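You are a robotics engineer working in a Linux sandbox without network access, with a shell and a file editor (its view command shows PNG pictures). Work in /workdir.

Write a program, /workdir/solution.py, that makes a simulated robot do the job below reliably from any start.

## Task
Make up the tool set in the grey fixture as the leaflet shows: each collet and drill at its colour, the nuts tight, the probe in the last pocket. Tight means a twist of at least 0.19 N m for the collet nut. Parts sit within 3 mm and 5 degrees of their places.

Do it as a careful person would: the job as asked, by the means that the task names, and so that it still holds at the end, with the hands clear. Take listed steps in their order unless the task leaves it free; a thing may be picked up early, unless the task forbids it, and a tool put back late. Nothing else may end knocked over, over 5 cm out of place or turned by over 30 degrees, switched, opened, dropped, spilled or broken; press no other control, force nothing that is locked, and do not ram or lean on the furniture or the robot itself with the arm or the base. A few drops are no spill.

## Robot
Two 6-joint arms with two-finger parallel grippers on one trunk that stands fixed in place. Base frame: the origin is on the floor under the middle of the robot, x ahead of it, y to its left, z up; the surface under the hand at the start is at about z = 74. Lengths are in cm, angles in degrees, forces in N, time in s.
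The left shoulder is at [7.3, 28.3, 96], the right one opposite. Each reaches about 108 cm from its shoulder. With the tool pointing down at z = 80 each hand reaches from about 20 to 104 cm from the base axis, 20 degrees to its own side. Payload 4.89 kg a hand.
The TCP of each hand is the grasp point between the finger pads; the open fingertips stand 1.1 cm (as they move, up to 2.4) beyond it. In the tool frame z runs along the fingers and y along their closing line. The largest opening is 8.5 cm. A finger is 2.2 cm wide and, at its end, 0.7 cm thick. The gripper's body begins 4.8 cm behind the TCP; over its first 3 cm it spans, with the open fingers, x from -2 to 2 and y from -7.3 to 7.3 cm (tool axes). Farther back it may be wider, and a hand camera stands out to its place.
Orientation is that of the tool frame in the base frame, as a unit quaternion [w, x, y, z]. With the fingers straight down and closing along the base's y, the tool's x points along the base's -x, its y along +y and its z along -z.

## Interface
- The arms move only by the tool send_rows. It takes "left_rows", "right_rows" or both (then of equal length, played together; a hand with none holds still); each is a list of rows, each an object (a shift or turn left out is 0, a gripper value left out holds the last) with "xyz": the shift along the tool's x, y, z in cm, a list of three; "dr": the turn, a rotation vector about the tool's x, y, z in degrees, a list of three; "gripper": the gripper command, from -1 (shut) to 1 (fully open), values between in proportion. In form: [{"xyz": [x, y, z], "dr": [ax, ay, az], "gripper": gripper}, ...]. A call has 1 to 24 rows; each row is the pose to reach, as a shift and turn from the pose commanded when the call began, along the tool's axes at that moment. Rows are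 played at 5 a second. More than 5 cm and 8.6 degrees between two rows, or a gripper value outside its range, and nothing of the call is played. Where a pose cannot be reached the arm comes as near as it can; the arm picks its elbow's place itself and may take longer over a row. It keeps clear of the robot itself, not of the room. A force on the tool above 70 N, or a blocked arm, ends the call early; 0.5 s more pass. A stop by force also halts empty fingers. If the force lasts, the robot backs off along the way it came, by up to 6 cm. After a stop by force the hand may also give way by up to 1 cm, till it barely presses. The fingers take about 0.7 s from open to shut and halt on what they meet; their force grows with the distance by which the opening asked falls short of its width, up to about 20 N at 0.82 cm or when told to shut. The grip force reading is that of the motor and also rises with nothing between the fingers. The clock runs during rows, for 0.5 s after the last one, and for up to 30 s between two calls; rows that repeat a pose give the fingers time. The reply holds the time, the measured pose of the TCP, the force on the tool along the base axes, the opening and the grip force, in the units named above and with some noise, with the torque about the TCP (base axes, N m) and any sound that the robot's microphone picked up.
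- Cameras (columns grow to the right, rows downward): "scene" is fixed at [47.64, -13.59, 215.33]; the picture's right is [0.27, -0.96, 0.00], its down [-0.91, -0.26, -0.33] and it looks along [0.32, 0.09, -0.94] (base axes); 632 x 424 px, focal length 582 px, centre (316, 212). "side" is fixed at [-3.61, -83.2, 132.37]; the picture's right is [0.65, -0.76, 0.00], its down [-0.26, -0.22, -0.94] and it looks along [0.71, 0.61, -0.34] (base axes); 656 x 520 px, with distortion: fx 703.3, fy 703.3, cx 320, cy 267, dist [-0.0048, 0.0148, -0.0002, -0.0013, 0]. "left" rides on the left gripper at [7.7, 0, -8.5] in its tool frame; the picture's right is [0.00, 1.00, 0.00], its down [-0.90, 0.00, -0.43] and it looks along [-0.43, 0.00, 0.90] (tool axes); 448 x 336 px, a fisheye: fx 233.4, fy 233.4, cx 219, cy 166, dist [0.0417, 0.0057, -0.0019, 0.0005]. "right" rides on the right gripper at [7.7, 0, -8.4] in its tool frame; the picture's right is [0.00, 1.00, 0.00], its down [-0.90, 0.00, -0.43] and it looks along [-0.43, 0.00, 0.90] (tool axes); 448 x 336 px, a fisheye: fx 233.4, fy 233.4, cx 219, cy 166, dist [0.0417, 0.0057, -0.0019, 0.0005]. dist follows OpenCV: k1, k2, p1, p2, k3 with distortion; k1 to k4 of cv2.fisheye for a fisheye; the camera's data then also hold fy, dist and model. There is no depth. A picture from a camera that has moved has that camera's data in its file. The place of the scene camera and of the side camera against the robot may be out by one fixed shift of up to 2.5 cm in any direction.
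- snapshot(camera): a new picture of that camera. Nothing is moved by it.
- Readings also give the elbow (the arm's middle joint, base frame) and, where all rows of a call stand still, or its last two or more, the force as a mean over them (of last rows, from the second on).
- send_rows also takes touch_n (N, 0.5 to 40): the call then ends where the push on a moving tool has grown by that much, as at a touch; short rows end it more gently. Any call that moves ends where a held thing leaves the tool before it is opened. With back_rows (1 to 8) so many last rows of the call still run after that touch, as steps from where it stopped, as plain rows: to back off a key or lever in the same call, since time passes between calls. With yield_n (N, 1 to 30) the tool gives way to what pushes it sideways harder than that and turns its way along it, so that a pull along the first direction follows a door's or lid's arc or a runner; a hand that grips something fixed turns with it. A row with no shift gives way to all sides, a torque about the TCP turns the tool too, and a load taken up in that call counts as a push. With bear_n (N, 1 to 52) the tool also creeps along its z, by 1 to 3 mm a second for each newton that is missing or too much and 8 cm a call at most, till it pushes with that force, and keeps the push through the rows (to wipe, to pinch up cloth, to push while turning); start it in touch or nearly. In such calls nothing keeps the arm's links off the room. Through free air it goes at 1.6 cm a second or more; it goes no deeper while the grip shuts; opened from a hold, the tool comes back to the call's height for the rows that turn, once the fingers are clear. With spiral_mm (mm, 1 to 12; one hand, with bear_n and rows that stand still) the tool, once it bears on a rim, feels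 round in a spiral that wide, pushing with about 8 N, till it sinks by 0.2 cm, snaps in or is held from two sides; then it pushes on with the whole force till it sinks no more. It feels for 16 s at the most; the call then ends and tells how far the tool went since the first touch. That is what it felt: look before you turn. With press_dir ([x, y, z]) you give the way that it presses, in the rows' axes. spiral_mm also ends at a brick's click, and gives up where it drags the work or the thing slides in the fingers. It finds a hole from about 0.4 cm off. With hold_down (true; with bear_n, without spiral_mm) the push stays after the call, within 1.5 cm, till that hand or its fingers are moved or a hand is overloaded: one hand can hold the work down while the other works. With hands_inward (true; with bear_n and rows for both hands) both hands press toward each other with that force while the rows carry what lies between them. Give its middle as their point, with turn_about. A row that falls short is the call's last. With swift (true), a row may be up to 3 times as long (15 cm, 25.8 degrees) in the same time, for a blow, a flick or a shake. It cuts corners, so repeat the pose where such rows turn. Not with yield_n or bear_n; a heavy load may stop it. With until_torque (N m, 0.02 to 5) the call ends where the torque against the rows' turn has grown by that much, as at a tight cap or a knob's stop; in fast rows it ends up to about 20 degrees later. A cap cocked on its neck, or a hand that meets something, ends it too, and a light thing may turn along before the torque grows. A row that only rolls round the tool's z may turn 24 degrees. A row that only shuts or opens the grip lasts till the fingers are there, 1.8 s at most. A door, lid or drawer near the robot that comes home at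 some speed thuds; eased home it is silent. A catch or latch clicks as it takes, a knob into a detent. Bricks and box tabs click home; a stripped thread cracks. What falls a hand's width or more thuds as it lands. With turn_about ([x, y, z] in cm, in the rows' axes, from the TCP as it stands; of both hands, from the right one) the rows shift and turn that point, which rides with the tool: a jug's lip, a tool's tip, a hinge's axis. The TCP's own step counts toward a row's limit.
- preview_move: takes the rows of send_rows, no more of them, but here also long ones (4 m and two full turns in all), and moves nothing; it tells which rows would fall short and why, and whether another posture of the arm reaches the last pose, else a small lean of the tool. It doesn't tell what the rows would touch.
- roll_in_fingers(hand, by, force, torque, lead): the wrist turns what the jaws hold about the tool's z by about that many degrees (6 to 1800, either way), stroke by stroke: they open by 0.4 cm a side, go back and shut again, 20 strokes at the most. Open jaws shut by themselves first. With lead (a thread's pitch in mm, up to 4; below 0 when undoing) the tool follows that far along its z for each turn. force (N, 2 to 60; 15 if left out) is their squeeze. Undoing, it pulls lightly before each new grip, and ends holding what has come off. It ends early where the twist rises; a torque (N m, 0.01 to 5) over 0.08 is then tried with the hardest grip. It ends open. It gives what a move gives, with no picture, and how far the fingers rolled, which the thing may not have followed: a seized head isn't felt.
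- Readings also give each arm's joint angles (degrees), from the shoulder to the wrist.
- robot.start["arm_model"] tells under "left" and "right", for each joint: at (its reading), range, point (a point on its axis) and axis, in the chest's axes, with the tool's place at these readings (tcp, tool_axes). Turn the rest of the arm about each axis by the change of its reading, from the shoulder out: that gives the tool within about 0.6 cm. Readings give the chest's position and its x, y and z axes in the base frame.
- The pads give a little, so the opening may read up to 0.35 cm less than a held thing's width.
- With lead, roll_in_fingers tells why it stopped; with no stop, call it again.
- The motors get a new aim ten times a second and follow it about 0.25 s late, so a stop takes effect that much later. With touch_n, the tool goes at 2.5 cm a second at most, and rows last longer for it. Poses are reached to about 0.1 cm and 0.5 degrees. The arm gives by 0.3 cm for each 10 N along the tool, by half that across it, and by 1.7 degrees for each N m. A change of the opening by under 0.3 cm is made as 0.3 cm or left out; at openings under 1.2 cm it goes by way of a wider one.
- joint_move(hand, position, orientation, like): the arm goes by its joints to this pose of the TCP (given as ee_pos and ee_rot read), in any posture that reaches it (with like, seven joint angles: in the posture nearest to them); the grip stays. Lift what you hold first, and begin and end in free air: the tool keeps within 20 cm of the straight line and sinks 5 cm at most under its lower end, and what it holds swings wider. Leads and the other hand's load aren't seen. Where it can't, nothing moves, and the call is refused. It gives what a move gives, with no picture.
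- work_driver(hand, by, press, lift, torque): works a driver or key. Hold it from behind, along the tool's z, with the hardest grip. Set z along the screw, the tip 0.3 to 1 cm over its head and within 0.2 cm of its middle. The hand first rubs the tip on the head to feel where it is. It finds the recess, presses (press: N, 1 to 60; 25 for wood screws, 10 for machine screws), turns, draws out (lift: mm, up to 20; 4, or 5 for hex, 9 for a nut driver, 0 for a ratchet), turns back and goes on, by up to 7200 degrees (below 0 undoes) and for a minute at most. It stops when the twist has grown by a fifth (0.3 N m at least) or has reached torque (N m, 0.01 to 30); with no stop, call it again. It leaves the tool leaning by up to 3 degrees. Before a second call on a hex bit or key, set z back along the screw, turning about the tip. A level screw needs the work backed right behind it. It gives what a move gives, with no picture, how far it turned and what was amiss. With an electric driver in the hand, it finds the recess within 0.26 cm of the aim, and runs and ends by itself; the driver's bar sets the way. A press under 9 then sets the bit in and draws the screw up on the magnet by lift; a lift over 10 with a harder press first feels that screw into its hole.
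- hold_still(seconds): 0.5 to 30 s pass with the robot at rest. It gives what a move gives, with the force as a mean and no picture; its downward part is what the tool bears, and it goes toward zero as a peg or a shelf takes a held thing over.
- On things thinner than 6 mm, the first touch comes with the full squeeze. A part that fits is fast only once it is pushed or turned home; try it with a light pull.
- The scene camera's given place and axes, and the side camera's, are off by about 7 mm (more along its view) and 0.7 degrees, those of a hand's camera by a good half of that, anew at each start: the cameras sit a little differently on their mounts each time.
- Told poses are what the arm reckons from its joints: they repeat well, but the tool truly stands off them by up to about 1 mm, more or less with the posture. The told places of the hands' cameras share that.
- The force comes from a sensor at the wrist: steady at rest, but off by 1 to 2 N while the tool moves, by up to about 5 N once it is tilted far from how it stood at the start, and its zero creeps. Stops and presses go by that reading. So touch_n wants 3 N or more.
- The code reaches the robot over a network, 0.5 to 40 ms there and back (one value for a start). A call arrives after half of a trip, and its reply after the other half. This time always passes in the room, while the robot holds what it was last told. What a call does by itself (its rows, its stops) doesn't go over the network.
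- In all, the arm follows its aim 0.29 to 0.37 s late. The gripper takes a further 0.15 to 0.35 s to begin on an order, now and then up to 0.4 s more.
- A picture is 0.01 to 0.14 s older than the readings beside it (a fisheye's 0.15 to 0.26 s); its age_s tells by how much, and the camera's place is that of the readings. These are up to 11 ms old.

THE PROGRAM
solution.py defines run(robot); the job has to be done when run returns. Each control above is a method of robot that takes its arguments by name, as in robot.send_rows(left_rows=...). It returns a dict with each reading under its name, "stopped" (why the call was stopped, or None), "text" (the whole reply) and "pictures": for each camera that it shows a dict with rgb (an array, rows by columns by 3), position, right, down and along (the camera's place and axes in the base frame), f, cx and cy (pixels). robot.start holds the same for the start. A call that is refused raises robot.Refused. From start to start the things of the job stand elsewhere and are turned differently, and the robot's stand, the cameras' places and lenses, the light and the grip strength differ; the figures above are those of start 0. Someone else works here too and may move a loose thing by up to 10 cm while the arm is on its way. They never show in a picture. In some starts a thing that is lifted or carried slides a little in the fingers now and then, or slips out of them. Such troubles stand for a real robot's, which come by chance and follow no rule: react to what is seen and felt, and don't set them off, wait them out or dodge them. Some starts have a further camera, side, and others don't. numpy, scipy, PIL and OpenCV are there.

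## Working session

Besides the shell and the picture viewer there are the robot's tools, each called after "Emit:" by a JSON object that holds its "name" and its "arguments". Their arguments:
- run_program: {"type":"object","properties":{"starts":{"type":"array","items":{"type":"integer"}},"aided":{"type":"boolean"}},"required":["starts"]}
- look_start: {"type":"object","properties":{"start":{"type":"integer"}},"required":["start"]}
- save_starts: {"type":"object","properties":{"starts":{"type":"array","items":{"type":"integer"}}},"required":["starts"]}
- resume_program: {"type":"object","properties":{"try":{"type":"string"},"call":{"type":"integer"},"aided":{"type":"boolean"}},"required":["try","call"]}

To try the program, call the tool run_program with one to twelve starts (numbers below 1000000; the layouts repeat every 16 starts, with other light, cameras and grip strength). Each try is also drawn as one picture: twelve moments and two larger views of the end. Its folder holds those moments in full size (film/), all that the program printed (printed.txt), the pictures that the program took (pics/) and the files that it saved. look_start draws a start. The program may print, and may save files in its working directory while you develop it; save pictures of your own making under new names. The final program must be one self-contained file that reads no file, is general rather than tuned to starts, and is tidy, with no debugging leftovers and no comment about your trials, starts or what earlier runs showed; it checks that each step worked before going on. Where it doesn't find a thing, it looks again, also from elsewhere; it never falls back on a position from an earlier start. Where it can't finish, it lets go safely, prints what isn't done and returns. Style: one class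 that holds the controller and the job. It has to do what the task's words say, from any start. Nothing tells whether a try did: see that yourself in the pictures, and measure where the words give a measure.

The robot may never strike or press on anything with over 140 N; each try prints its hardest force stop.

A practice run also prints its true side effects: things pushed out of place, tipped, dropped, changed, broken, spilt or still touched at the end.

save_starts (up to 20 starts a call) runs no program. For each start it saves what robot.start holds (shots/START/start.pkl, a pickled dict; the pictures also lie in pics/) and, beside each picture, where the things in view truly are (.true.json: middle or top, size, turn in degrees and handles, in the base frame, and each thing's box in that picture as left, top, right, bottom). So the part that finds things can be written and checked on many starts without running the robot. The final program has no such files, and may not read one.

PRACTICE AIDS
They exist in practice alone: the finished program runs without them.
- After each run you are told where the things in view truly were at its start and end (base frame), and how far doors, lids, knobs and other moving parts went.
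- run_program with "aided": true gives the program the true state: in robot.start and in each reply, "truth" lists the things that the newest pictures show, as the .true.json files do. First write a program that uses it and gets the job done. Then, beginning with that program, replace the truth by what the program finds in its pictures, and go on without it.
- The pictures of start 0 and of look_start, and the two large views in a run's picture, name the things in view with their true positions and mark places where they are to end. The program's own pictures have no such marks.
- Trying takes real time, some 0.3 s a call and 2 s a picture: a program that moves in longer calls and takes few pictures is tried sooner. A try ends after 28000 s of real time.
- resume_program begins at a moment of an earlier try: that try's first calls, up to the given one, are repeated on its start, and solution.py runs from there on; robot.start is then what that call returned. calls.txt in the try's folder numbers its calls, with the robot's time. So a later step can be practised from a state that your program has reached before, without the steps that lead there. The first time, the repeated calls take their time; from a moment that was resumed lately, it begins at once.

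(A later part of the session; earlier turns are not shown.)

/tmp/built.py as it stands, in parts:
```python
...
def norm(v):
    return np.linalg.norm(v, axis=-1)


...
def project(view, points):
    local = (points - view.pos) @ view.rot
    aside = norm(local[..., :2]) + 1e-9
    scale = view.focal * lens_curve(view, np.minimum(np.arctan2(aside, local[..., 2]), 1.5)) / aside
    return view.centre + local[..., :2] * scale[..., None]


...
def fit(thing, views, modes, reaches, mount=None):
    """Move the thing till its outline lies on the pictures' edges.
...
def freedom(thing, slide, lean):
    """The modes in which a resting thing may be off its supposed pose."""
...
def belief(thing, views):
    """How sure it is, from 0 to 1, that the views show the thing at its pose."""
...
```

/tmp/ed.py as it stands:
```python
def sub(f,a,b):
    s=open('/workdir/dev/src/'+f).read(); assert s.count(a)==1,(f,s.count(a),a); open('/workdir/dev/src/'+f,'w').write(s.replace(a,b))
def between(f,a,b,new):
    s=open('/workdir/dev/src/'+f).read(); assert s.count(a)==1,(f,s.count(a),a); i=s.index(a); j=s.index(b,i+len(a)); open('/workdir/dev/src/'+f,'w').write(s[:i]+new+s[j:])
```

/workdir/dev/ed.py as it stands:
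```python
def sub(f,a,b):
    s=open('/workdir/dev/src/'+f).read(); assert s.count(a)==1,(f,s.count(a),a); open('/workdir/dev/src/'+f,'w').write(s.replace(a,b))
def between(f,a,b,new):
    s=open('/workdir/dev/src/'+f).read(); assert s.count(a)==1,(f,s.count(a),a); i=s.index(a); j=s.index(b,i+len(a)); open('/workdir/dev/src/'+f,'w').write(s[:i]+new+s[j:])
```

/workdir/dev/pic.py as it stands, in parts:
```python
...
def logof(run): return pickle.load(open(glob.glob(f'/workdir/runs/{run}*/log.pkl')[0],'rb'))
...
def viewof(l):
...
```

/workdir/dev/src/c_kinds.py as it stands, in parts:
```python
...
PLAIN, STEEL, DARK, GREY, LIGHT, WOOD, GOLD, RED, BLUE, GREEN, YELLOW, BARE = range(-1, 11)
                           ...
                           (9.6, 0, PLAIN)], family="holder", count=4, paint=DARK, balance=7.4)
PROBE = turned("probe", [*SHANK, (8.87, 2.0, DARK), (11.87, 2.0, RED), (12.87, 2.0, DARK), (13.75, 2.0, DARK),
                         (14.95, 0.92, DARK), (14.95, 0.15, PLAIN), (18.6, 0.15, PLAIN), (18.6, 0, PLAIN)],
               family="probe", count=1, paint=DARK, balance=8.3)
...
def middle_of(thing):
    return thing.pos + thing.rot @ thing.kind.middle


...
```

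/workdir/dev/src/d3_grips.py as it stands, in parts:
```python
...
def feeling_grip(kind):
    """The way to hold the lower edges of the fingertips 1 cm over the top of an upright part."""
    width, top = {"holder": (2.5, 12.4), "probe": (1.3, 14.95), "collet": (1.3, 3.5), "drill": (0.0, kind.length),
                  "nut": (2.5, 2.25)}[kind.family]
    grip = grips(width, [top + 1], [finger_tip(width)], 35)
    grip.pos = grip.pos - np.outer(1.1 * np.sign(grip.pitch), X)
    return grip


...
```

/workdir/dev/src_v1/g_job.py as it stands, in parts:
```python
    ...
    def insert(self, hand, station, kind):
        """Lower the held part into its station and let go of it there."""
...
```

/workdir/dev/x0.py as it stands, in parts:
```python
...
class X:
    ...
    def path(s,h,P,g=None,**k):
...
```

```bash
cd /workdir; ls; ls runs | tail -12; ls dev; cat dev/pic.py dev/rd.py dev/hit.py dev/res.py dev/jobat.py
```

```text
__pycache__
dev
fx.py
mont.py
ortho.py
pics
runs
shots
solution.py
start0
v
016_start5
017_start5
017_start6
017_start8
018_start12
018_start5
018_start6
018_start8
019_start1
019_start12
019_start8
019_start9
band.py
cal.pkl
cal.py
cal2.pkl
cam.py
crop.py
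ed.py
evaldet.py
hard.py
hit.py
jobat.py
mk.sh
mock.py
off.py
par.sh
pic.py
rd.py
res.py
sheet.py
src
src_v1
tip.py
world0.pkl
world1.pkl
world10.pkl
world11.pkl
world12.pkl
world13.pkl
world14.pkl
world15.pkl
world2.pkl
world3.pkl
world4.pkl
world5.pkl
world6.pkl
world7.pkl
world8.pkl
world9.pkl
x0.py
# pic.py RUNDIR n1 n2 ... : snapshots with the believed things drawn in
import sys; sys.path.insert(0,'/workdir/dev')
from off import *
S=build(ALL); globals().update({k:v for k,v in vars(S).items() if not k.startswith('__')})
KINDS={k.name:k for k in [FIXTURE,RACK,TRAY,BLOCK,LEAFLET,*PARTS]}
def logof(run): return pickle.load(open(glob.glob(f'/workdir/runs/{run}*/log.pkl')[0],'rb'))
def un(t): return Record(kind=KINDS[t[0]],pos=t[1],rot=t[2]) if t and t[0] in KINDS else None
def viewof(l):
    pic=dict(l['pic']); pic['rgb']=cv2.imdecode(pic['rgb'],-1); h=l['args']['camera']
    v=make_view(pic,h,l['read'][h+'_grip_width']); remount(v,l['mount'][h])
    v.things=[un(t) for t in l['things'] if un(t)]; shade(v,[t for t in v.things if t.kind.boxes is not None])
    v.load=None; v.colour=pic["rgb"]/255
    if l['load'][h]:
        w,x,y,z=l['read'][h+'_ee_rot']; R=Rotation.from_quat([x,y,z,w]).as_matrix(); t=un(l['load'][h])
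        v.load=Record(kind=t.kind,pos=l['read'][h+'_ee_pos']+R@t.pos,rot=R@t.rot)
    return v
if __name__=='__main__':
    L=logof(sys.argv[1]); ims=[]
    P=[l for l in L if 'pic' in l and l['args']['camera']!='scene']
    if len(sys.argv)<3: print([(l['n'],l['by'][-4:-1]) for l in P[16:]]); sys.exit()
    for n in sys.argv[2:]:
        l=[l for l in P if l['n']==abs(int(n))][0]; v=viewof(l)
        ims.append(overlay(S,v,(v.things+[v.load]*bool(v.load))*(int(n)>0),2 if len(sys.argv)<7 else 1))
    sheet(ims,min(len(ims),2 if len(sys.argv)<7 else 3))
import sys,pickle,glob,numpy as np
np.set_printoptions(precision=2,suppress=True,linewidth=200)
L=pickle.load(open(glob.glob(f'/workdir/runs/{sys.argv[1]}*/log.pkl')[0],'rb'))
a,b,h=int(sys.argv[2]),int(sys.argv[3]),sys.argv[4]
for l in L:
    if a<=l['n']<=b:
        r=l['read']; print(l['n'],l['name'][:4],l['args'],np.array(r[h+'_ee_pos']),'F',np.array(r[h+'_wrist_force']),'T',np.array(r[h+'_torque']),'w',r[h+'_grip_width'],r[h+'_grasp_force'],(r.get('stopped') or '')[:20], r.get('sound',''), (r['text'] if len(sys.argv)>5 else ''))
import sys; sys.path.insert(0,'/workdir/dev')
from pic import *
L={l['n']:l for l in logof(sys.argv[1])}; n=int(sys.argv[2]); h=sys.argv[3]
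r=L[n]['read']; w,x,y,z=r[h+'_ee_rot']; R=Rotation.from_quat([x,y,z,w]).as_matrix(); p=np.array(r[h+'_ee_pos'])
sn=max(k for k in L if k<n and 'pic' in L[k]); T=[un(t) for t in L[sn]['things'] if un(t)]
sp=hand_spheres(round(r[h+'_grip_width'],1)); P=sp[:,:3]@R.T+p; A=arm_shape(h,arm_joints(h,p,R)[0])[2]
F=np.array(r[h+'_wrist_force'])-L[n-1]['read'][h+'_wrist_force']; M=np.array(r[h+'_torque'])-L[n-1]['read'][h+'_torque']
print('F',F,'M',M,'line(tool)',np.cross(F,M)/(F@F)*100@R,'dir',unit(F)@R)
for t in T:
    d=distance_to(t,P)-sp[:,3]; a=distance_to(t,A).min()-6
    if min(d.min(),a)<2.5: print(t.kind.name,middle_of(t),d.min().round(2),sp[d.argmin()],'arm',a.round(1))
for t in T:
    if t.kind.boxes is None and (distance_to(t,P)-sp[:,3]).min()<2.5:
        Q=(t.kind.spheres[:,:3]@t.rot.T+t.pos-p)@R; i=norm(Q[:,:2]).argmin(); print(t.kind.name,'nearest to axis',Q[i])
# usage: res.py RUN CALL  -> dev build that starts from the saved state
import sys,glob,zlib,base64,os
os.system('/workdir/dev/mk.sh z_dev.py')
f=glob.glob(f'/workdir/runs/{sys.argv[1]}*/state{sys.argv[2]}.pkl')[0]
s=open('/workdir/solution.py').read().replace('RESUME = None',f'RESUME = ({sys.argv[2]}, {base64.b64encode(zlib.compress(open(f,"rb").read()))!r})')
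open('/workdir/solution.py','w').write(s); print(f)
import sys; sys.path.insert(0,'/workdir/dev')
from pic import *
import io
def jobat(run,call):
    K=[FIXTURE,RACK,TRAY,BLOCK,LEAFLET,*PARTS]
    class In(pickle.Unpickler):
        def persistent_load(s,i): return K[i]
    d=In(open(glob.glob(f'/workdir/runs/{run}*/state{call}.pkl')[0],'rb')).load()
    J=ToolSetJob(Record(start=d['reading'])); vars(J).update(d); return J
```

View /workdir/start0/pics/000_side.png

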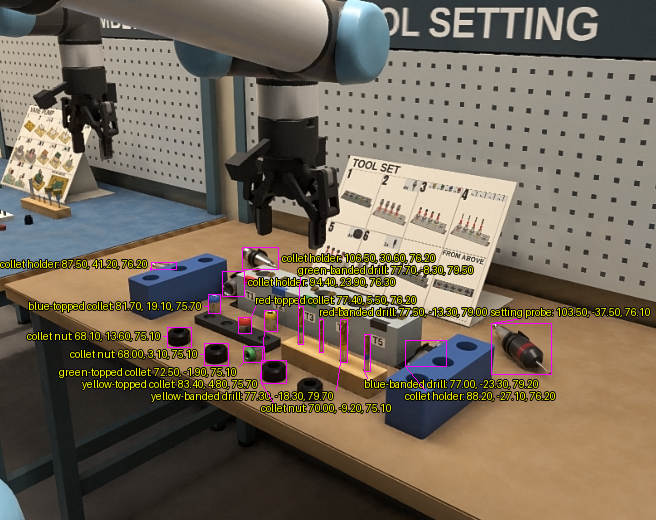

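```bash
cd /workdir/runs; ls 019_start1 019_start1/* | head -40; for s in 1 9 12; do echo == $s; tail -42 019_start$s/out.txt | cut -c1-190 | grep -v "^    [a-z]" | tail -28; done
```

```text
019_start1/calls.txt
019_start1/film.png
019_start1/log.pkl
019_start1/out.txt
019_start1/printed.txt
019_start1/solution.py
019_start1/state101.pkl
019_start1/state1026.pkl
019_start1/state1219.pkl
019_start1/state1347.pkl
019_start1/state137.pkl
019_start1/state1475.pkl
019_start1/state1603.pkl
019_start1/state1725.pkl
019_start1/state197.pkl
019_start1/state261.pkl
019_start1/state299.pkl
019_start1/state380.pkl
019_start1/state447.pkl
019_start1/state45.pkl
019_start1/state472.pkl
019_start1/state494.pkl
019_start1/state517.pkl
019_start1/state541.pkl
019_start1/state572.pkl
019_start1/state604.pkl
019_start1/state634.pkl
019_start1/state662.pkl
019_start1/state738.pkl
019_start1/state78.pkl
019_start1/state820.pkl
019_start1/state925.pkl

019_start1:
calls.txt
film
film.png
log.pkl
out.txt
pics
== 1
#1725 t4236 fill last probe
  #1725 TROUBLE in fetch: no probe is to be seen
Mishap: no probe is to be seen.
#1725 t4236 let_go 
Not done: the probe at the last pocket.
END calls 1727 sim 4273.7 real 2310 cpu 867 mem 481
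== 9
#1650 t4022 fill last probe
  #1650 TROUBLE in fetch: no probe is to be seen
Mishap: no probe is to be seen.
#1650 t4022 let_go 
Not done: the probe at the last pocket.
END calls 1651 sim 4026.6 real 2105 cpu 719 mem 473
== 12
  #982 stopped in row 9 (right hand): the force on the tool chang
  -> release probe[ 95.97 -29.97  76.36]t93 err[ 0.17 -0.07  0.26]t92
#984 t2590 review last probe
  #988 feel False above 0.80 probe[ 90.07 -18.97  84.9 ]t0 err[-5.73 10.93  8.8 ]t92 F-0.9,0.4
#988 t2602 survey 
#1031 t2686 fill last probe
  #1037 refind probe[ 96.15 -29.92  76.25]t90 err[ 0.35 -0.02  0.15]t92 b0.67 n2
  #1037 t2702 pick plan(right probe[ 96.15 -29.92  76.25]t90 err[ 0.35 -0.02  0.15]t92 z[ 0.49 -0.1  -0.87] cam-0.5 w4.6 o5.6 s2.04) [_,_]
    #1040 refind probe[ 95.97 -29.91  76.25]t90 err[ 0.17 -0.01  0.15]t92 b0.48 n1
    #1040 refind probe[ 96.12 -29.92  76.25]t90 err[ 0.32 -0.02  0.15]t92 b0.59 n3
  #1044 t2716 lower right probe[ 90.07 -18.97  84.9 ]t0 err[-5.73 11.03  6.9 ]t94 7.90
    #1047 load True probe[ 90.12 -18.87  92.82]t6 err[-0.18 -0.07 -0.18]t8 w4.61
    #1049 load False probe[ 90.11 -18.92  92.82]t0 err[ 0.01 -0.02 -0.18]t2 w4.61
    -> release probe[ 90.06 -19.05  84.87]t0 err[-0.24 -0.25  0.17]t4
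  -> lower probe[ 90.06 -19.05  84.87]t0 err[-0.24 -0.25  0.17]t4
  #1057 stopped in row 18 (right hand): the force on the tool chan
  #1058 feel True above 0.24 probe[ 90.07 -18.97  84.34]t0 err[-0.23 -0.17 -0.36]t4 F-1.1,0.9
#1058 t2752 let_go 
END calls 1059 sim 2756.4 real 1562 cpu 493 mem 467
```

```bash
cd /workdir/runs; grep -n "fill last probe" 019_start1/out.txt | head -2; awk '/fill last probe/{c++} c==1' 019_start1/out.txt | cut -c1-200 | head -40; echo; awk '/fill last probe/{c++} c==1' 019_start12/out.txt | cut -c1-200 | head -30
```

```text
374:#1026 t2581 fill last probe
470:#1219 t3029 fill last probe
#1026 t2581 fill last probe
  #1026 t2581 stage right probe[101.67 -39.66  76.25]t90 err[-0.13 -0.36  0.15]t92 probe[ 94.96 -13.97  84.9 ]t0 err[-6.84 25.33  8.8 ]t92 7.90
    #1032 refind probe[101.53 -39.73  76.23]t93 err[-0.27 -0.43  0.13]t92 b0.66 n2
    #1032 t2599 pick plan(right probe[101.53 -39.73  76.23]t93 err[-0.27 -0.43  0.13]t92 z[ 0.21 -0.15 -0.96] cam-0.0 w4.6 o6.8 s1.98) [_,_]
      #1035 refind probe[101.53 -39.75  76.23]t93 err[-0.27 -0.45  0.13]t92 b0.68 n1
      #1035 refind probe[101.54 -39.71  76.24]t92 err[-0.26 -0.41  0.14]t92 b0.66 n3
    #1041 load False probe[ 85.97 -43.02  79.29]t90 err[ 0.47 -0.02  0.09]t91 w4.59
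    #1042 stopped in row 10 (right hand): the force on the tool chan
    -> release probe[ 86.02 -42.98  76.38]t90 err[0.52 0.62 0.28]t92
  #1050 refind probe[ 85.84 -43.65  76.25]t90 err[ 0.34 -0.05  0.15]t92 b0.64 n2
  #1050 t2645 pick plan(right probe[ 85.84 -43.65  76.25]t90 err[ 0.34 -0.05  0.15]t92 z[ 0.71 -0.   -0.7 ] cam0.7 w4.6 o6.8 s2.65) [_,_]
    #1053 refind probe[ 85.77 -43.65  76.25]t90 err[ 0.27 -0.05  0.15]t92 b0.69 n1
    #1053 refind probe[ 85.78 -43.64  76.28]t89 err[ 0.28 -0.04  0.18]t92 b0.63 n3
  #1057 t2661 lower right probe[ 94.96 -13.97  84.9 ]t0 err[ 9.36 29.63  6.8 ]t92 7.90
    #1060 load True probe[ 95.08 -13.95  92.21]t2 err[-0.12 -0.05 -0.49]t3 w4.59
    #1062 load False probe[ 94.97 -13.96  92.82]t0 err[-0.03 -0.06 -0.48]t2 w4.59
    -> release probe[ 94.98 -13.98  84.92]t0 err[0.08 0.12 0.12]t0
  -> lower probe[ 94.98 -13.98  84.92]t0 err[0.08 0.12 0.12]t0
  #1069 stopped in row 19 (right hand): the force on the tool chan
  #1070 feel True above 0.32 probe[ 94.96 -13.97  84.42]t0 err[ 0.06  0.13 -0.38]t0 F-0.4,0.8
  -> stroke_for stroke(right 15 z[ 0.    0.5  -0.87] cam-0.5)
  #1080 stopped in row 16 (right hand): the force on the tool chan
  #1081 feel True above 0.30 probe[ 94.96 -13.97  84.4 ]t0 err[ 0.06 -0.07 -0.4 ]t0 F0.2,1.0
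  -> stroke_for stroke(right 15 z[ 0.    0.5  -0.87] cam-0.5)
  #1086 stopped in row 7 (right hand): the torque grew by the amou
  #1092 feel False above 0.18 probe[ 94.96 -13.97  84.28]t0 err[-0.04  0.03  0.18]t0 F-0.1,2.2
  #1092 TROUBLE in seat: the probe isn't at its place
Mishap: the probe isn't at its place.
#1092 t2747 let_go 
#1092 t2747 review last probe
  #1096 feel False above 0.80 probe[ 94.96 -13.97  84.9 ]t0 err[-0.04  0.03  0.8 ]t0 F0.1,0.4
#1096 t2756 survey 
    fixture[94.96  2.03 81.5 ]t0 b0.00
    holder[95.01 18.16 80.9 ]t0 err[ 0.01  0.16 -0.1 ]t0 b0.72
    red collet[95.01 18.16 86.45]t0 err[ 0.01  0.26 -0.05]t0 b0.74
    red drill[94.95 18.03 87.88]t0 err[-0.05  0.03 -0.12]t0 b0.82
    nut[95.01 18.16 87.23]t0 err[ 0.01  0.16 -0.07]t0 b0.91
    holder[95.06 10.   80.91]t0 err[ 0.06 -0.   -0.09]t0 b0.77
    blue collet[95.06 10.   86.45]t0 err[ 0.06 -0.   -0.05]t0 b0.92
    blue drill[94.95 10.03 88.14]t0 err[-0.05  0.03 -0.06]t0 b0.57

#958 t2536 fill last probe
  #964 refind probe[ 96.04 -29.94  76.26]t90 err[ 0.34 -0.04  0.16]t92 b0.65 n2
  #964 t2553 pick plan(right probe[ 96.04 -29.94  76.26]t90 err[ 0.34 -0.04  0.16]t92 z[ 0.49 -0.09 -0.87] cam-0.5 w4.6 o5.6 s1.99) [_,_]
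    #967 refind probe[ 95.82 -29.94  76.26]t90 err[ 0.12 -0.04  0.16]t92 b0.49 n1
    #967 refind probe[ 96.01 -29.94  76.25]t90 err[ 0.31 -0.04  0.15]t92 b0.58 n3
  #971 t2567 lower right probe[ 90.07 -18.97  84.9 ]t0 err[-5.63 11.03  7.  ]t96 7.90
    #974 load True probe[ 90.26 -18.75  92.9 ]t9 err[-0.14 -0.05 -0.2 ]t11 w4.61
    #974 TROUBLE in carry: the probe can't be put down as it is held
Mishap: the probe can't be put down as it is held.
#974 t2573 let_go 
  #977 load True probe[ 96.13 -30.    78.71]t100 err[0.23 0.   0.11]t103 w4.61
  #979 load True probe[ 96.04 -29.99  79.04]t94 err[0.24 0.01 0.04]t98 w4.61
  #981 load True probe[ 96.09 -29.92  79.12]t93 err[ 0.29 -0.02  0.02]t96 w4.61
  #982 stopped in row 9 (right hand): the force on the tool chang
  -> release probe[ 95.97 -29.97  76.36]t93 err[ 0.17 -0.07  0.26]t92
#984 t2590 review last probe
  #988 feel False above 0.80 probe[ 90.07 -18.97  84.9 ]t0 err[-5.73 10.93  8.8 ]t92 F-0.9,0.4
#988 t2602 survey 
    fixture[90.05 -2.97 81.5 ]t0 b0.00
    holder[90.   13.13 80.98]t0 err[-0.    0.03 -0.02]t0 b0.69
    red collet[90.   13.13 86.49]t0 err[-0.    0.13 -0.01]t0 b0.69
    red drill[90.03 13.03 87.99]t0 err[ 0.03  0.03 -0.01]t0 b0.85
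    nut[90.   13.13 87.31]t0 err[-0.    0.03  0.01]t0 b0.88
    holder[89.96  5.02 80.98]t0 err[-0.04  0.12 -0.02]t0 b0.68
    blue collet[89.96  5.02 86.51]t0 err[-0.04  0.02  0.01]t0 b0.91
    blue drill[90.04  5.03 88.23]t0 err[-0.06  0.03  0.03]t0 b0.70
    nut[89.96  5.02 87.31]t0 err[-0.04  0.12  0.01]t0 b0.91
    holder[90.1  -3.   81.02]t0 err[0.1  0.1  0.02]t0 b0.78
    green collet[90.1  -3.   86.51]t0 err[0.1  0.1  0.01]t0 b0.92
    green drill[90.05 -2.97 88.45]t0 err[ 0.05  0.13 -0.05]t0 b0.75
```

```bash
cd /workdir; python3 dev/pic.py 019_start12 | cut -c1-3000 | tail -c 1500; cat dev/crop.py; cat dev/off.py
```

```text
er', 'carry', 'check_load']), (209, ['close_views', 'look_around', 'look']), (212, ['close_views', 'look_around', 'look']), (215, ['fetch', 'lift', 'pick']), (222, ['lower', 'carry', 'check_load']), (248, ['close_views', 'look_around', 'look']), (250, ['close_views', 'look_around', 'look']), (253, ['stage', 'lift', 'pick']), (259, ['lay_down', 'carry', 'check_load']), (265, ['close_views', 'look_around', 'look']), (267, ['close_views', 'look_around', 'look']), (270, ['fetch', 'lift', 'pick']), (277, ['lower', 'carry', 'check_load']), (302, ['close_views', 'look_around', 'look']), (304, ['close_views', 'look_around', 'look']), (308, ['stage', 'lift', 'pick']), (315, ['lay_down', 'carry', 'check_load']), (321, ['close_views', 'look_around', 'look']), (323, ['close_views', 'look_around', 'look']), (326, ['fetch', 'lift', 'pick']), (333, ['lower', 'carry', 'check_load']), (369, ['close_views', 'look_around', 'look']), (372, ['close_views', 'look_around', 'look']), (375, ['fetch', 'lift', 'pick']), (389, ['survey', 'sweep', 'look']), (391, ['survey', 'sweep', 'look']), (393, ['survey', 'sweep', 'look']), (395, ['survey', 'sweep', 'look']), (397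, ['survey', 'sweep', 'look']), (399, ['survey', 'sweep', 'look']), (401, ['survey', 'sweep', 'look']), (403, ['survey', 'sweep', 'look']), (408, ['survey', 'sweep', 'look']), (410, ['survey', 'sweep', 'look']), (412, ['survey', 'sweep', 'look']), (414, ['survey', 'sweep', 'look']), (416, ['survey', 'sweep', 'look']), (418, ['survey', 'swee
# crop.py RUN kindname zoom n1 n2 ...: crops around a believed thing (or the load), plain and with outline
import sys; sys.path.insert(0,'/workdir/dev')
from pic import *
L=logof(sys.argv[1]); name=sys.argv[2]; Z=int(sys.argv[3]); ims=[]; H=int(200/Z*1.2); W=int(H*0.7)
for n in sys.argv[4:]:
    l=[l for l in L if l['n']==int(n)][0]; v=viewof(l)
    c=[t for t in v.things+[v.load]*bool(v.load) if t.kind.name==name]
    t=min(c,key=lambda t:norm(middle_of(t)-v.pos))
    p=project(v,middle_of(t)); rgb=cv2.imdecode(l['pic']['rgb'],-1)
    M=np.array([[Z,0,W*Z-p[0]*Z],[0,Z,H*Z-p[1]*Z]],float)
    a=cv2.warpAffine(rgb,M,(2*W*Z,2*H*Z),flags=cv2.INTER_CUBIC); b=a.copy()
    pt,_,_,m=contour(t,v.pos)
    for q in project(v,pt)@M[:,:2].T+M[:,2]: cv2.circle(b,(int(q[0]),int(q[1])),1,(255,0,255),-1)
    ims.append(np.vstack([a,b]))
cv2.imwrite('/workdir/v/a.png',np.hstack(ims)[:,:,::-1])
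import sys,pickle,glob,numpy as np,cv2,time,types,os
sys.path.insert(0,'/workdir')
np.set_printoptions(linewidth=220,suppress=True,precision=2)
def build(parts):
    src=''.join(open(f'/workdir/dev/src/{p}').read() for p in parts)
    open('/tmp/built.py','w').write(src)
    m=types.ModuleType('S'); exec(compile(src,'/tmp/built.py','exec'),m.__dict__); return m
def survey(s):
    return pickle.load(open(glob.glob(f'/workdir/runs/01[123]_start{16+s}/log.pkl')[0],'rb'))
def truth(log):
    T={}
    for l in log:
        for t in l.get('truth') or []: T[t['name'],tuple(t['centre'])]=t
    return list(T.values())
COL={0:(255,255,255),1:(0,255,255),2:(255,255,0),3:(255,0,255),4:(0,0,255),5:(255,128,0),6:(0,255,0),7:(255,255,0),8:(255,0,0),9:(0,0,255)}
def overlay(S,v,things,s=2,free=False):
    im=np.ascontiguousarray(np.clip(v.colour*255,0,255).astype('u1'))
    if free: im[v.free==0]=im[v.free==0]//2+np.array([60,0,0],'u1')
    im=cv2.resize(im,None,fx=s,fy=s,interpolation=cv2.INTER_CUBIC)
    for t in things:
        P,_,_,m=S.contour(t,v.pos); px=S.project(v,P); ok=S.in_sight(v,P,px)
        for p,k in zip(px[ok],m[ok]): cv2.circle(im,tuple(np.round((p+.5)*s-.5).astype(int).tolist()),1 if s>=2 else 0,COL[int(k)],-1)
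    return im
def sheet(ims,nc,name='v/a.png'):
    ims=list(ims)
    while len(ims)%nc: ims.append(ims[0]*0)
    cv2.imwrite('/workdir/'+name,np.vstack([np.hstack(ims[k:k+nc]) for k in range(0,len(ims),nc)])[...,::-1])
def short(n): return n.replace('collet holder','holder').replace('setting ','').replace('collet nut','nut').replace('-topped','').replace('-banded','')
def crops(S,t,views,n=8,size=200,edges=True):
    out=[]
    for v in S.views_of(t,views,n):
        c=S.project(v,S.middle_of(t)); r=max(14,v.focal*(t.kind.length/2+1.2)/S.norm(S.middle_of(t)-v.pos)); k=size/2/r
        M=np.array([[k,0,size/2-k*c[0]],[0,k,size/2-k*c[1]]])
        im=cv2.warpAffine(np.clip(v.colour*255,0,255).astype('u1'),M,(size,size),flags=cv2.INTER_CUBIC)
        P,_,_,m=S.contour(t,v.pos); px=S.project(v,P); ok=S.in_sight(v,P,px)
        for p,q in zip(px[ok],m[ok]):
            x,y=np.round(M@[*p,1]).astype(int); 
            if edges and 0<=x<size-1 and 0<=y<size-1: im[y:y+2,x:x+2]=COL[int(q)]
        out.append(im)
    return out+[np.zeros((size,size,3),'u1')]*(n-len(out))
def load(S,s):
    C=pickle.load(open('/workdir/dev/cal2.pkl','rb')); D=survey(s)
    V=[S.make_view(l['pic'],l['cam'],8.5) for l in D['log'] if l['cam'] in S.SIDE]
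    for v in V: S.remount(v,C[s,v.hand][0])
    kinds={k.name:k for k in [S.FIXTURE,S.RACK,S.TRAY,S.BLOCK,S.LEAFLET,*S.PARTS]}
    W=[S.Record(kind=kinds[n],pos=p,rot=R) for n,p,R in pickle.load(open(f'/workdir/dev/world{s}.pkl','rb'))]
    for v in V: S.shade(v,[t for t in W if t.kind.boxes is not None])
    return V,W,truth(D['log']),kinds
ALL=['a_head.py','b_geom.py','c_kinds.py','d_pics.py','d2_detect.py','d3_grips.py','e_motion.py','f_plan.py','g_job.py']
def world(S,s):
    kinds={k.name:k for k in [S.FIXTURE,S.RACK,S.TRAY,S.BLOCK,S.LEAFLET,*S.PARTS]}
    W=[S.Record(kind=kinds[n],pos=p,rot=R) for n,p,R in pickle.load(open(f'/workdir/dev/world{s}.pkl','rb')) if 'drill' not in n or 'block' in n]
    for t in truth(survey(s)['log']):
        if 'drill' in t['name']: W.append(S.Record(kind=kinds[short(t['name'])],pos=np.array([*t['centre'][:2],74.6]),rot=np.eye(3)))
    class R: start={f'{h}_ee_{k}':v for h in S.SIDE for k,v in (('pos',[52,68*S.SIDE[h],110]),('rot',[0,0,1,0]))}
    J=S.ToolSetJob(R); J.things=W; J.fixture=W[0]
    return J
def plan_view(S,things,c,half=13,px=260,extra=None):
    k=px/(2*half); r,q=np.indices((px,px)); P=np.dstack([c[0]+half-r/k,c[1]+half-q/k,np.zeros((px,px))])
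    im=np.full((px,px,3),235,'u1')
    for z in (74.5,75.2,76.2,77,79,81):
        P[...,2]=z
        for t in things:
            m=S.distance_to(t,P)<0; g=int(200-(z-74)*14)
            im[m]=(g,g,255) if t.kind is S.RACK else (g,g,g) if t.kind.boxes is not None else (255,g-40,g-60) if t.kind is S.PROBE else (g-40,180,g-40)
    if extra is not None:
        for x,y,z,rad in extra:
            if z<83: cv2.circle(im,(int((c[1]+half-y)*k),int((c[0]+half-x)*k)),max(1,int(rad*k)),(0,0,0),1)
    im[:2]=0; im[:,:2]=0
    return im
```

```bash
cd /workdir; python3 dev/crop.py 019_start12 probe 3 962 964 967 974 1047 2>&1 | tail -3; python3 dev/pic.py 019_start12 | tail -c 700
```

```text
    pic=dict(l['pic']); pic['rgb']=cv2.imdecode(pic['rgb'],-1); h=l['args']['camera']
             ~^^^^^^^
KeyError: 'pic'
 'look']), (1006, ['survey', 'sweep', 'look']), (1011, ['survey', 'sweep', 'look']), (1013, ['survey', 'sweep', 'look']), (1015, ['survey', 'sweep', 'look']), (1017, ['survey', 'sweep', 'look']), (1019, ['survey', 'sweep', 'look']), (1021, ['survey', 'sweep', 'look']), (1023, ['survey', 'sweep', 'look']), (1025, ['survey', 'sweep', 'look']), (1027, ['take_stock', 'look_around', 'look']), (1029, ['take_stock', 'look_around', 'look']), (1031, ['take_stock', 'look_around', 'look']), (1034, ['close_views', 'look_around', 'look']), (1037, ['close_views', 'look_around', 'look']), (1040, ['fetch', 'lift', 'pick']), (1047, ['lower', 'carry', 'check_load']), (1049, ['lower', 'carry', 'check_load'])]
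```

```bash
cd /workdir; python3 dev/crop.py 019_start12 probe 3 1034 1037 1040 1049 2>&1 | tail -3
```

```text
(no output)
```

View /workdir/v/a.png

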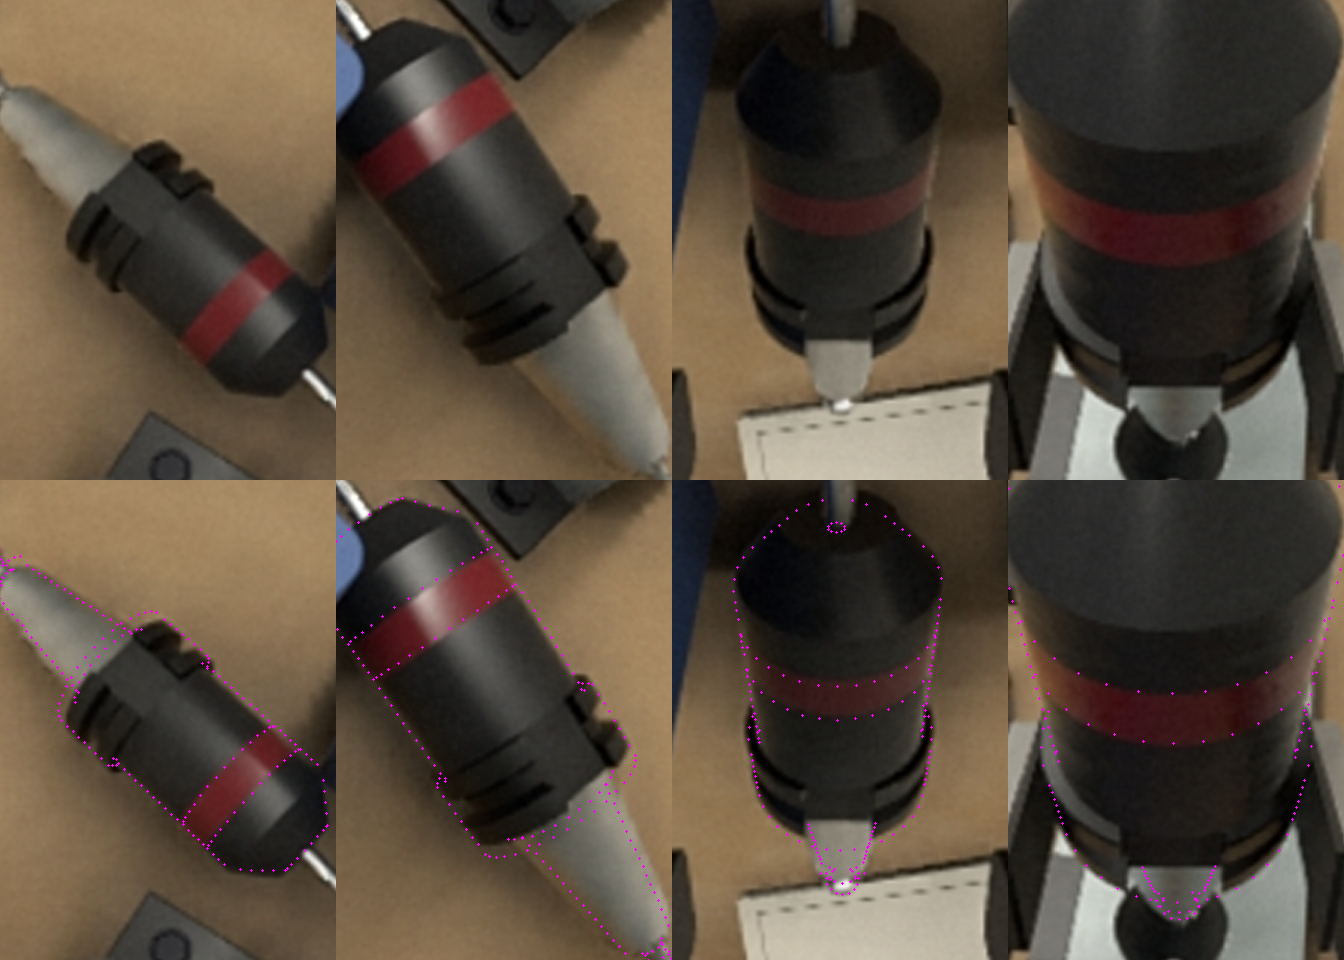

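```bash
cd /workdir/dev; python3 - <<'E'
from ed import *
sub('c_kinds.py','''(11.87, 2.0, RED), (12.87, 2.0, DARK), (13.75, 2.0, DARK),
                         (14.95, 0.92, DARK), (14.95, 0.15, PLAIN),''','''(11.5, 2.0, RED), (12.5, 2.0, DARK), (13.4, 2.0, DARK),
                         (14.6, 0.92, DARK), (14.6, 0.15, PLAIN),''')
sub('d3_grips.py','"probe": (1.3, 14.95)','"probe": (1.3, 14.6)')
E
cat > /tmp/t1.py <<'E'
import sys; sys.path.insert(0,'/workdir/dev')
from pic import *
for run,ns in (('019_start12',[1034,1037,1040]),('019_start1',None),('019_start9',None)):
    L=logof(run)
    P=[l for l in L if 'pic' in l and l['by'][-2] in('look',) and l['by'][-4]=='close_views' and l.get('truth')]
    for a,b in zip(P,P[1:]):
        if b['n']-a['n']>3: continue
        V=[viewof(a),viewof(b)]
        t=[t for t in V[0].things if t.kind is PROBE]
        if not t: continue
        t=t[0]; c=project(V[0],middle_of(t))
        if norm(middle_of(t)-V[0].pos)>20 or norm(c-[219,166])>70: continue
        q=[q for q in b['truth'] if 'probe' in q['name']]
        fit(t,V,freedom(t,0.5,5),(0.7,0.6,0.5,0.3,0.2,0.12,0.12))
        print(run,a['n'],(middle_of(t)-q[0]['centre'])@t.rot[:,2],middle_of(t)-q[0]['centre'],round(belief(t,V),2),np.degrees(np.arccos(t.rot[2,2])).round(1),q[0].get('tilt'))
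E
python3 /tmp/t1.py; cd ../runs; grep -n -B7 -A3 "Mishap" 019_start12/out.txt | cut -c1-180 | head -60
```

```text
019_start9 922 -0.05531298349456678 [ 0.02 -0.12 -0.04] 0.74 91.1 92
37-    #76 refind holder[64.83 27.19 76.31]t91 err[-0.27 -0.11  0.11]t90 b0.48 n1
38-    #76 refind holder[65.05 27.34 76.32]t91 err[-0.05  0.04  0.12]t90 b0.56 n3
39-  #80 t241 lower right holder[90.03 13.03 81.8 ]t0 err[-11.57 -18.17   5.6 ]t90 7.90
40-    #83 load False holder[89.92 12.99 89.81]t0 err[-0.18 -0.01  0.01]t2 w4.61
41-    #85 stopped in row 12 (right hand): the held thing left the to
42-    #87 load True holder[90.05 13.12 89.59]t1 err[0.15 0.12 3.59]t1 w3.17
43-    #87 TROUBLE in lower: the holder slid in the fingers
44:Mishap: the holder slid in the fingers.
45-#87 t255 let_go 
46-  #90 load True holder[64.85 27.49 79.67]t93 err[-2.05 -1.31  2.17]t60 w3.13
47-  #92 load False holder[64.94 27.45 79.29]t91 err[-2.06 -1.35  1.99]t61 w3.13
--
160-#365 t977 fill red red collet
161-  #372 refind red collet[66.4   0.58 75.75]t0 err[ 0.1  -0.02  0.05]t0 b0.91 n2
162-  #372 t1006 pick plan(left red collet[66.4   0.58 75.75]t0 err[ 0.1  -0.02  0.05]t0 z[ 0.4  -0.3  -0.87] cam-0.5 w2.44 o4.6 s2.73) [_,_]
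163-    #375 refind red collet[66.47  0.63 75.75]t0 err[0.17 0.03 0.05]t0 b0.91 n1
164-    #375 refind red collet[66.43  0.59 75.75]t0 err[ 0.13 -0.01  0.05]t0 b0.90 n3
165-  #379 stopped in row 4 (left hand): the held thing left the tool
166-  #379 TROUBLE in fetch: the red collet is stuck
167:Mishap: the red collet is stuck.
168-#379 t1024 let_go 
169-#381 t1027 review red red collet
170-  #385 feel False above 1.10 red collet[90.03 13.03 87.6 ]t0 err[23.73 12.33 11.9 ]t0 F0.0,0.4
--
366-  #964 refind probe[ 96.04 -29.94  76.26]t90 err[ 0.34 -0.04  0.16]t92 b0.65 n2
367-  #964 t2553 pick plan(right probe[ 96.04 -29.94  76.26]t90 err[ 0.34 -0.04  0.16]t92 z[ 0.49 -0.09 -0.87] cam-0.5 w4.6 o5.6 s1.99) [_,_]
368-    #967 refind probe[ 95.82 -29.94  76.26]t90 err[ 0.12 -0.04  0.16]t92 b0.49 n1
369-    #967 refind probe[ 96.01 -29.94  76.25]t90 err[ 0.31 -0.04  0.15]t92 b0.58 n3
370-  #971 t2567 lower right probe[ 90.07 -18.97  84.9 ]t0 err[-5.63 11.03  7.  ]t96 7.90
371-    #974 load True probe[ 90.26 -18.75  92.9 ]t9 err[-0.14 -0.05 -0.2 ]t11 w4.61
372-    #974 TROUBLE in carry: the probe can't be put down as it is held
373:Mishap: the probe can't be put down as it is held.
374-#974 t2573 let_go 
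375-  #977 load True probe[ 96.13 -30.    78.71]t100 err[0.23 0.   0.11]t103 w4.61
376-  #979 load True probe[ 96.04 -29.99  79.04]t94 err[0.24 0.01 0.04]t98 w4.61
```

```bash
cd /workdir; python3 dev/rd.py 019_start12 77 87 right t | cut -c1-700 | grep -v "^[a-z]" | head -40; echo; python3 dev/rd.py 019_start12 376 381 left | cut -c1-250;  grep -n -B9 -A3 "Mishap" runs/019_start8/out.txt | cut -c1-180 | head -30
```

```text
77 send {} [59.52 23.76 80.65] F [-2.4 -1.6  1.4] T [ 0.1  -0.04  0.01] w 6.8 0.1   t: 234.7
78 send {'touch_n': 6} [62.6  25.72 77.17] F [-1.6 -1.   1.6] T [0.04 0.06 0.  ] w 6.8 0.0   t: 237.8
79 send {} [62.59 25.73 77.17] F [-1.5 -1.2  1.7] T [0.06 0.07 0.02] w 4.61 23.5   t: 239.9
80 send {} [62.6  25.74 79.18] F [-1.9 -1.2 -4.2] T [ 0.1  -0.03 -0.02] w 4.61 23.6   t: 241.3
81 send {} [88.24 13.33 97.32] F [-1.9 -0.6 -3.8] T [ 0.02 -0.03 -0.07] w 4.61 23.9   t: 247.2
82 send {} [89.25 12.33 92.73] F [-2.3 -1.4 -3.2] T [ 0.06 -0.03 -0.05] w 4.61 23.6   t: 249.0
83 snap {'camera': 'right'} [89.25 12.33 92.73] F [-2.3 -1.4 -3.2] T [ 0.06 -0.03 -0.05] w 4.61 23.6   t: 249.0
84 send {} [89.42 12.34 92.6 ] F [-1.9 -0.9 -3.3] T [ 0.    0.   -0.07] w 4.61 23.5   t: 250.5
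85 send {'touch_n': 7} [89.42 12.37 88.27] F [-2.5 -0.8  1.3] T [ 0.08 -0.04 -0.03] w 3.49 2.2 stopped in row 12 (r  t: 253.2
86 send {} [89.29 12.37 92.63] F [-2.  -1.1 -3.7] T [ 0.06 -0.04 -0.05] w 3.17 23.6   t: 254.8
87 snap {'camera': 'right'} [89.29 12.37 92.63] F [-2.  -1.1 -3.7] T [ 0.06 -0.04 -0.05] w 3.17 23.6   t: 254.8

376 send {} [63.68  2.74 82.88] F [-0.9  0.  -0.3] T [ 0.01 -0.08  0.08] w 4.68 0.1   
377 send {'touch_n': 6} [65.65  1.18 78.58] F [-0.8  0.4 -0.4] T [-0.03 -0.09  0.06] w 4.68 0.1   
378 send {} [65.65  1.18 78.57] F [-0.9  0.  -0.3] T [ 0.01 -0.07  0.06] w 2.45 23.9   
379 send {} [65.66  1.19 80.53] F [-1.1  0.1 -0.8] T [-0.02 -0.14  0.06] w 0.0 19.7 stopped in row 4 (le  
380 send {} [65.66  1.19 80.53] F [-1.1  0.  -0.9] T [-0.01 -0.15  0.07] w 4.72 0.1   
381 send {} [63.27  3.03 85.76] F [-1.   0.  -0.7] T [ 0.02 -0.13  0.07] w 4.72 0.0   
74-    -> release holder[ 84.03 -44.99  76.49]t90 err[ 0.23 -0.59  0.29]t90
75-  #173 refind holder[ 83.85 -44.37  76.27]t91 err[0.05 0.03 0.07]t90 b0.67 n2
76-  #173 t449 pick plan(right holder[ 83.85 -44.37  76.27]t91 err[0.05 0.03 0.07]t90 z[ 0.71  0.1  -0.69] cam-0.7 w4.6 o6.8 s2.40) [_,_]
77-    #176 refind holder[ 83.53 -44.3   76.27]t91 err[-0.27  0.1   0.07]t90 b0.63 n1
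78-    #176 refind holder[ 83.82 -44.33  76.29]t91 err[0.02 0.07 0.09]t90 b0.65 n3
79-  #180 t466 lower right holder[90.   -2.98 81.8 ]t0 err[-0.   -7.98  0.8 ]t0 7.90
80-    #181 stopped in row 9 (right hand): the held thing left the too
81-    #181 NOTE heard: thud
82-    #181 TROUBLE in carry: no way with the holder
83:Mishap: no way with the holder.
84-#181 t468 let_go 
85-#181 t468 review green holder
86-  #185 feel False above 0.80 holder[90.   -2.98 81.8 ]t0 err[-0.   -7.98  0.8 ]t0 F-0.6,0.2
--
157-  #343 stopped in row 22 (left hand): the force on the tool chang
158-  #344 feel True above -0.01 red collet[90.   13.02 86.49]t0 err[-0.    0.02 -0.01]t0 F0.7,1.0
159-#344 t893 fill blue blue collet
160-  #349 refind blue collet[84.12 22.09 75.75]t0 err[ 0.02 -0.11  0.05]t0 b0.92 n2
161-  #349 t904 pick plan(left blue collet[84.12 22.09 75.75]t0 err[ 0.02 -0.11  0.05]t0 z[-0.17  0.3  -0.94] cam0.3 w2.44 o4.6 s2.50) [_,_]
162-    #352 refind blue collet[84.16 22.11 75.75]t0 err[ 0.06 -0.09  0.05]t0 b1.00 n1
163-    #352 refind blue collet[84.14 22.1  75.75]t0 err[ 0.04 -0.1   0.05]t0 b0.91 n3
164-    #354 stopped in row 7 (left hand): the force on the tool change
165-    #354 TROUBLE in pick: the fingers met something at the blue collet
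166:Mishap: the fingers met something at the blue collet.
167-#354 t915 let_go 
168-#356 t917 review blue blue collet
169-  #360 feel False above 1.10 blue collet[90.    5.02 87.6 ]t0 err[  5.9  -17.18  11.9 ]t0 F0.2,0.9
--
192-    green drill[ 78.11 -10.03  79.5 ]t0 err[ 0.01  0.07 -0.  ]t0 b0.73
193-    blue drill[ 75.94 -24.84  79.25]t0 err[0.04 0.16 0.05]t0 b0.68
```

```bash
cd /workdir/runs; for d in 01[4-9]_*; do echo $d picks $(grep -c " pick plan" $d/out.txt) left $(grep -c "held thing left" $d/out.txt) shifted $(grep -c "load True" $d/out.txt) moved $(grep -c "has moved\|isn't where" $d/out.txt); done; grep -h "load " 019_start12/out.txt 019_start8/out.txt | cut -c1-110
```

```text
014_start5 picks 0 left 0 shifted 0 moved 0
015_start5 picks 1 left 0 shifted 0 moved 0
016_start5 picks 5 left 0 shifted 0 moved 0
017_start5 picks 4 left 0 shifted 0 moved 3
017_start6 picks 2 left 0 shifted 0 moved 0
017_start8 picks 1 left 0 shifted 0 moved 3
018_start12 picks 10 left 1 shifted 0 moved 2
018_start5 picks 11 left 0 shifted 5 moved 8
018_start6 picks 14 left 0 shifted 4 moved 0
018_start8 picks 21 left 0 shifted 14 moved 0
019_start1 picks 24 left 0 shifted 6 moved 2
019_start12 picks 23 left 2 shifted 9 moved 0
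019_start8 picks 14 left 1 shifted 1 moved 0
019_start9 picks 20 left 0 shifted 10 moved 0
    #83 load False holder[89.92 12.99 89.81]t0 err[-0.18 -0.01  0.01]t2 w4.61
    #87 load True holder[90.05 13.12 89.59]t1 err[0.15 0.12 3.59]t1 w3.17
  #90 load True holder[64.85 27.49 79.67]t93 err[-2.05 -1.31  2.17]t60 w3.13
  #92 load False holder[64.94 27.45 79.29]t91 err[-2.06 -1.35  1.99]t61 w3.13
    #161 load False holder[90.05 13.02 89.78]t0 err[-0.05  0.12 -0.02]t0 w4.57
    #222 load False holder[90.09  5.09 89.82]t0 err[-0.31 -0.21  0.12]t3 w4.61
    #259 load False holder[84.12 51.02 79.23]t90 err[0.02 0.12 0.13]t89 w4.57
    #277 load False holder[89.87 -2.98 89.62]t0 err[0.07 0.22 0.02]t0 w4.61
    #315 load False holder[83.96 41.99 79.29]t90 err[0.06 0.09 0.19]t89 w4.61
    #333 load False holder[ 89.9  -10.98  89.58]t0 err[-0.1   0.12 -0.02]t1 w4.61
    #443 load False red collet[90.04 12.94 90.36]t0 err[ 0.04  0.04 -0.04]t0 w2.45
    #466 load False blue collet[90.06  5.04 90.48]t0 err[-0.04  0.14 -0.02]t0 w2.41
    #490 load False green collet[90.03 -2.99 90.47]t0 err[ 0.13  0.01 -0.03]t0 w2.48
    #514 load False yellow collet[ 90.12 -10.94  90.39]t0 err[ 0.02  0.16 -0.11]t2 w2.48
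    #542 load False red drill[89.99 13.03 93.67]t0 err[-0.01  0.13 -0.03]t0 w0.61
    #570 load False blue drill[90.06  4.96 93.94]t0 err[-0.04  0.06  0.04]t0 w0.79
    #599 load False green drill[90.05 -2.94 94.19]t0 err[ 0.15  0.06 -0.01]t0 w1.01
    #627 load False yellow drill[ 90.05 -10.91  94.35]t0 err[ 0.05  0.09 -0.05]t0 w1.19
    #651 load True nut[90.01 13.03 96.14]t4 err[ 0.01  0.13 -0.06]t0 w4.21
    #653 load False nut[90.01 13.09 96.13]t0 err[ 0.01  0.09 -0.07]t4 w4.21
    #726 load False nut[89.91  5.09 96.22]t0 err[0.01 0.09 0.02]t0 w4.18
    #807 load True nut[90.13 -3.   96.04]t3 err[ 0.13  0.1  -0.06]t0 w4.21
    #809 load False nut[90.09 -2.96 96.14]t0 err[ 0.09  0.04 -0.16]t3 w4.21
    #889 load False nut[ 90.18 -11.04  96.1 ]t0 err[ 0.18 -7.94  8.8 ]t0 w4.21
    #974 load True probe[ 90.26 -18.75  92.9 ]t9 err[-0.14 -0.05 -0.2 ]t11 w4.61
  #977 load True probe[ 96.13 -30.    78.71]t100 err[0.23 0.   0.11]t103 w4.61
  #979 load True probe[ 96.04 -29.99  79.04]t94 err[0.24 0.01 0.04]t98 w4.61
  #981 load True probe[ 96.09 -29.92  79.12]t93 err[ 0.29 -0.02  0.02]t96 w4.61
    #1047 load True probe[ 90.12 -18.87  92.82]t6 err[-0.18 -0.07 -0.18]t8 w4.61
    #1049 load False probe[ 90.11 -18.92  92.82]t0 err[ 0.01 -0.02 -0.18]t2 w4.61
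    #61 load True holder[89.89 13.04 89.83]t2 err[-0.01  0.04 -0.17]t0 w4.56
    #63 load False holder[89.99 12.96 89.63]t0 err[-0.01 -0.04 -0.17]t2 w4.56
    #119 load False holder[89.95  4.93 89.69]t0 err[-0.25 -0.17 -0.11]t3 w4.56
    #165 load False holder[ 84.   -44.97  79.22]t90 err[0.1  0.03 0.22]t88 w4.59
    #244 load False holder[90.02 -3.02 89.77]t0 err[-0.08 -0.12 -0.03]t1 w4.59
    #280 load False holder[84.03 42.03 79.27]t90 err[0.13 0.03 0.17]t89 w4.56
    #298 load False holder[ 89.95 -11.02  89.36]t1 err[-0.25 -0.02  0.26]t2 w4.59
    #336 load False red collet[90.05 13.04 90.4 ]t0 err[ 0.15 -0.06  0.  ]t0 w2.44
```

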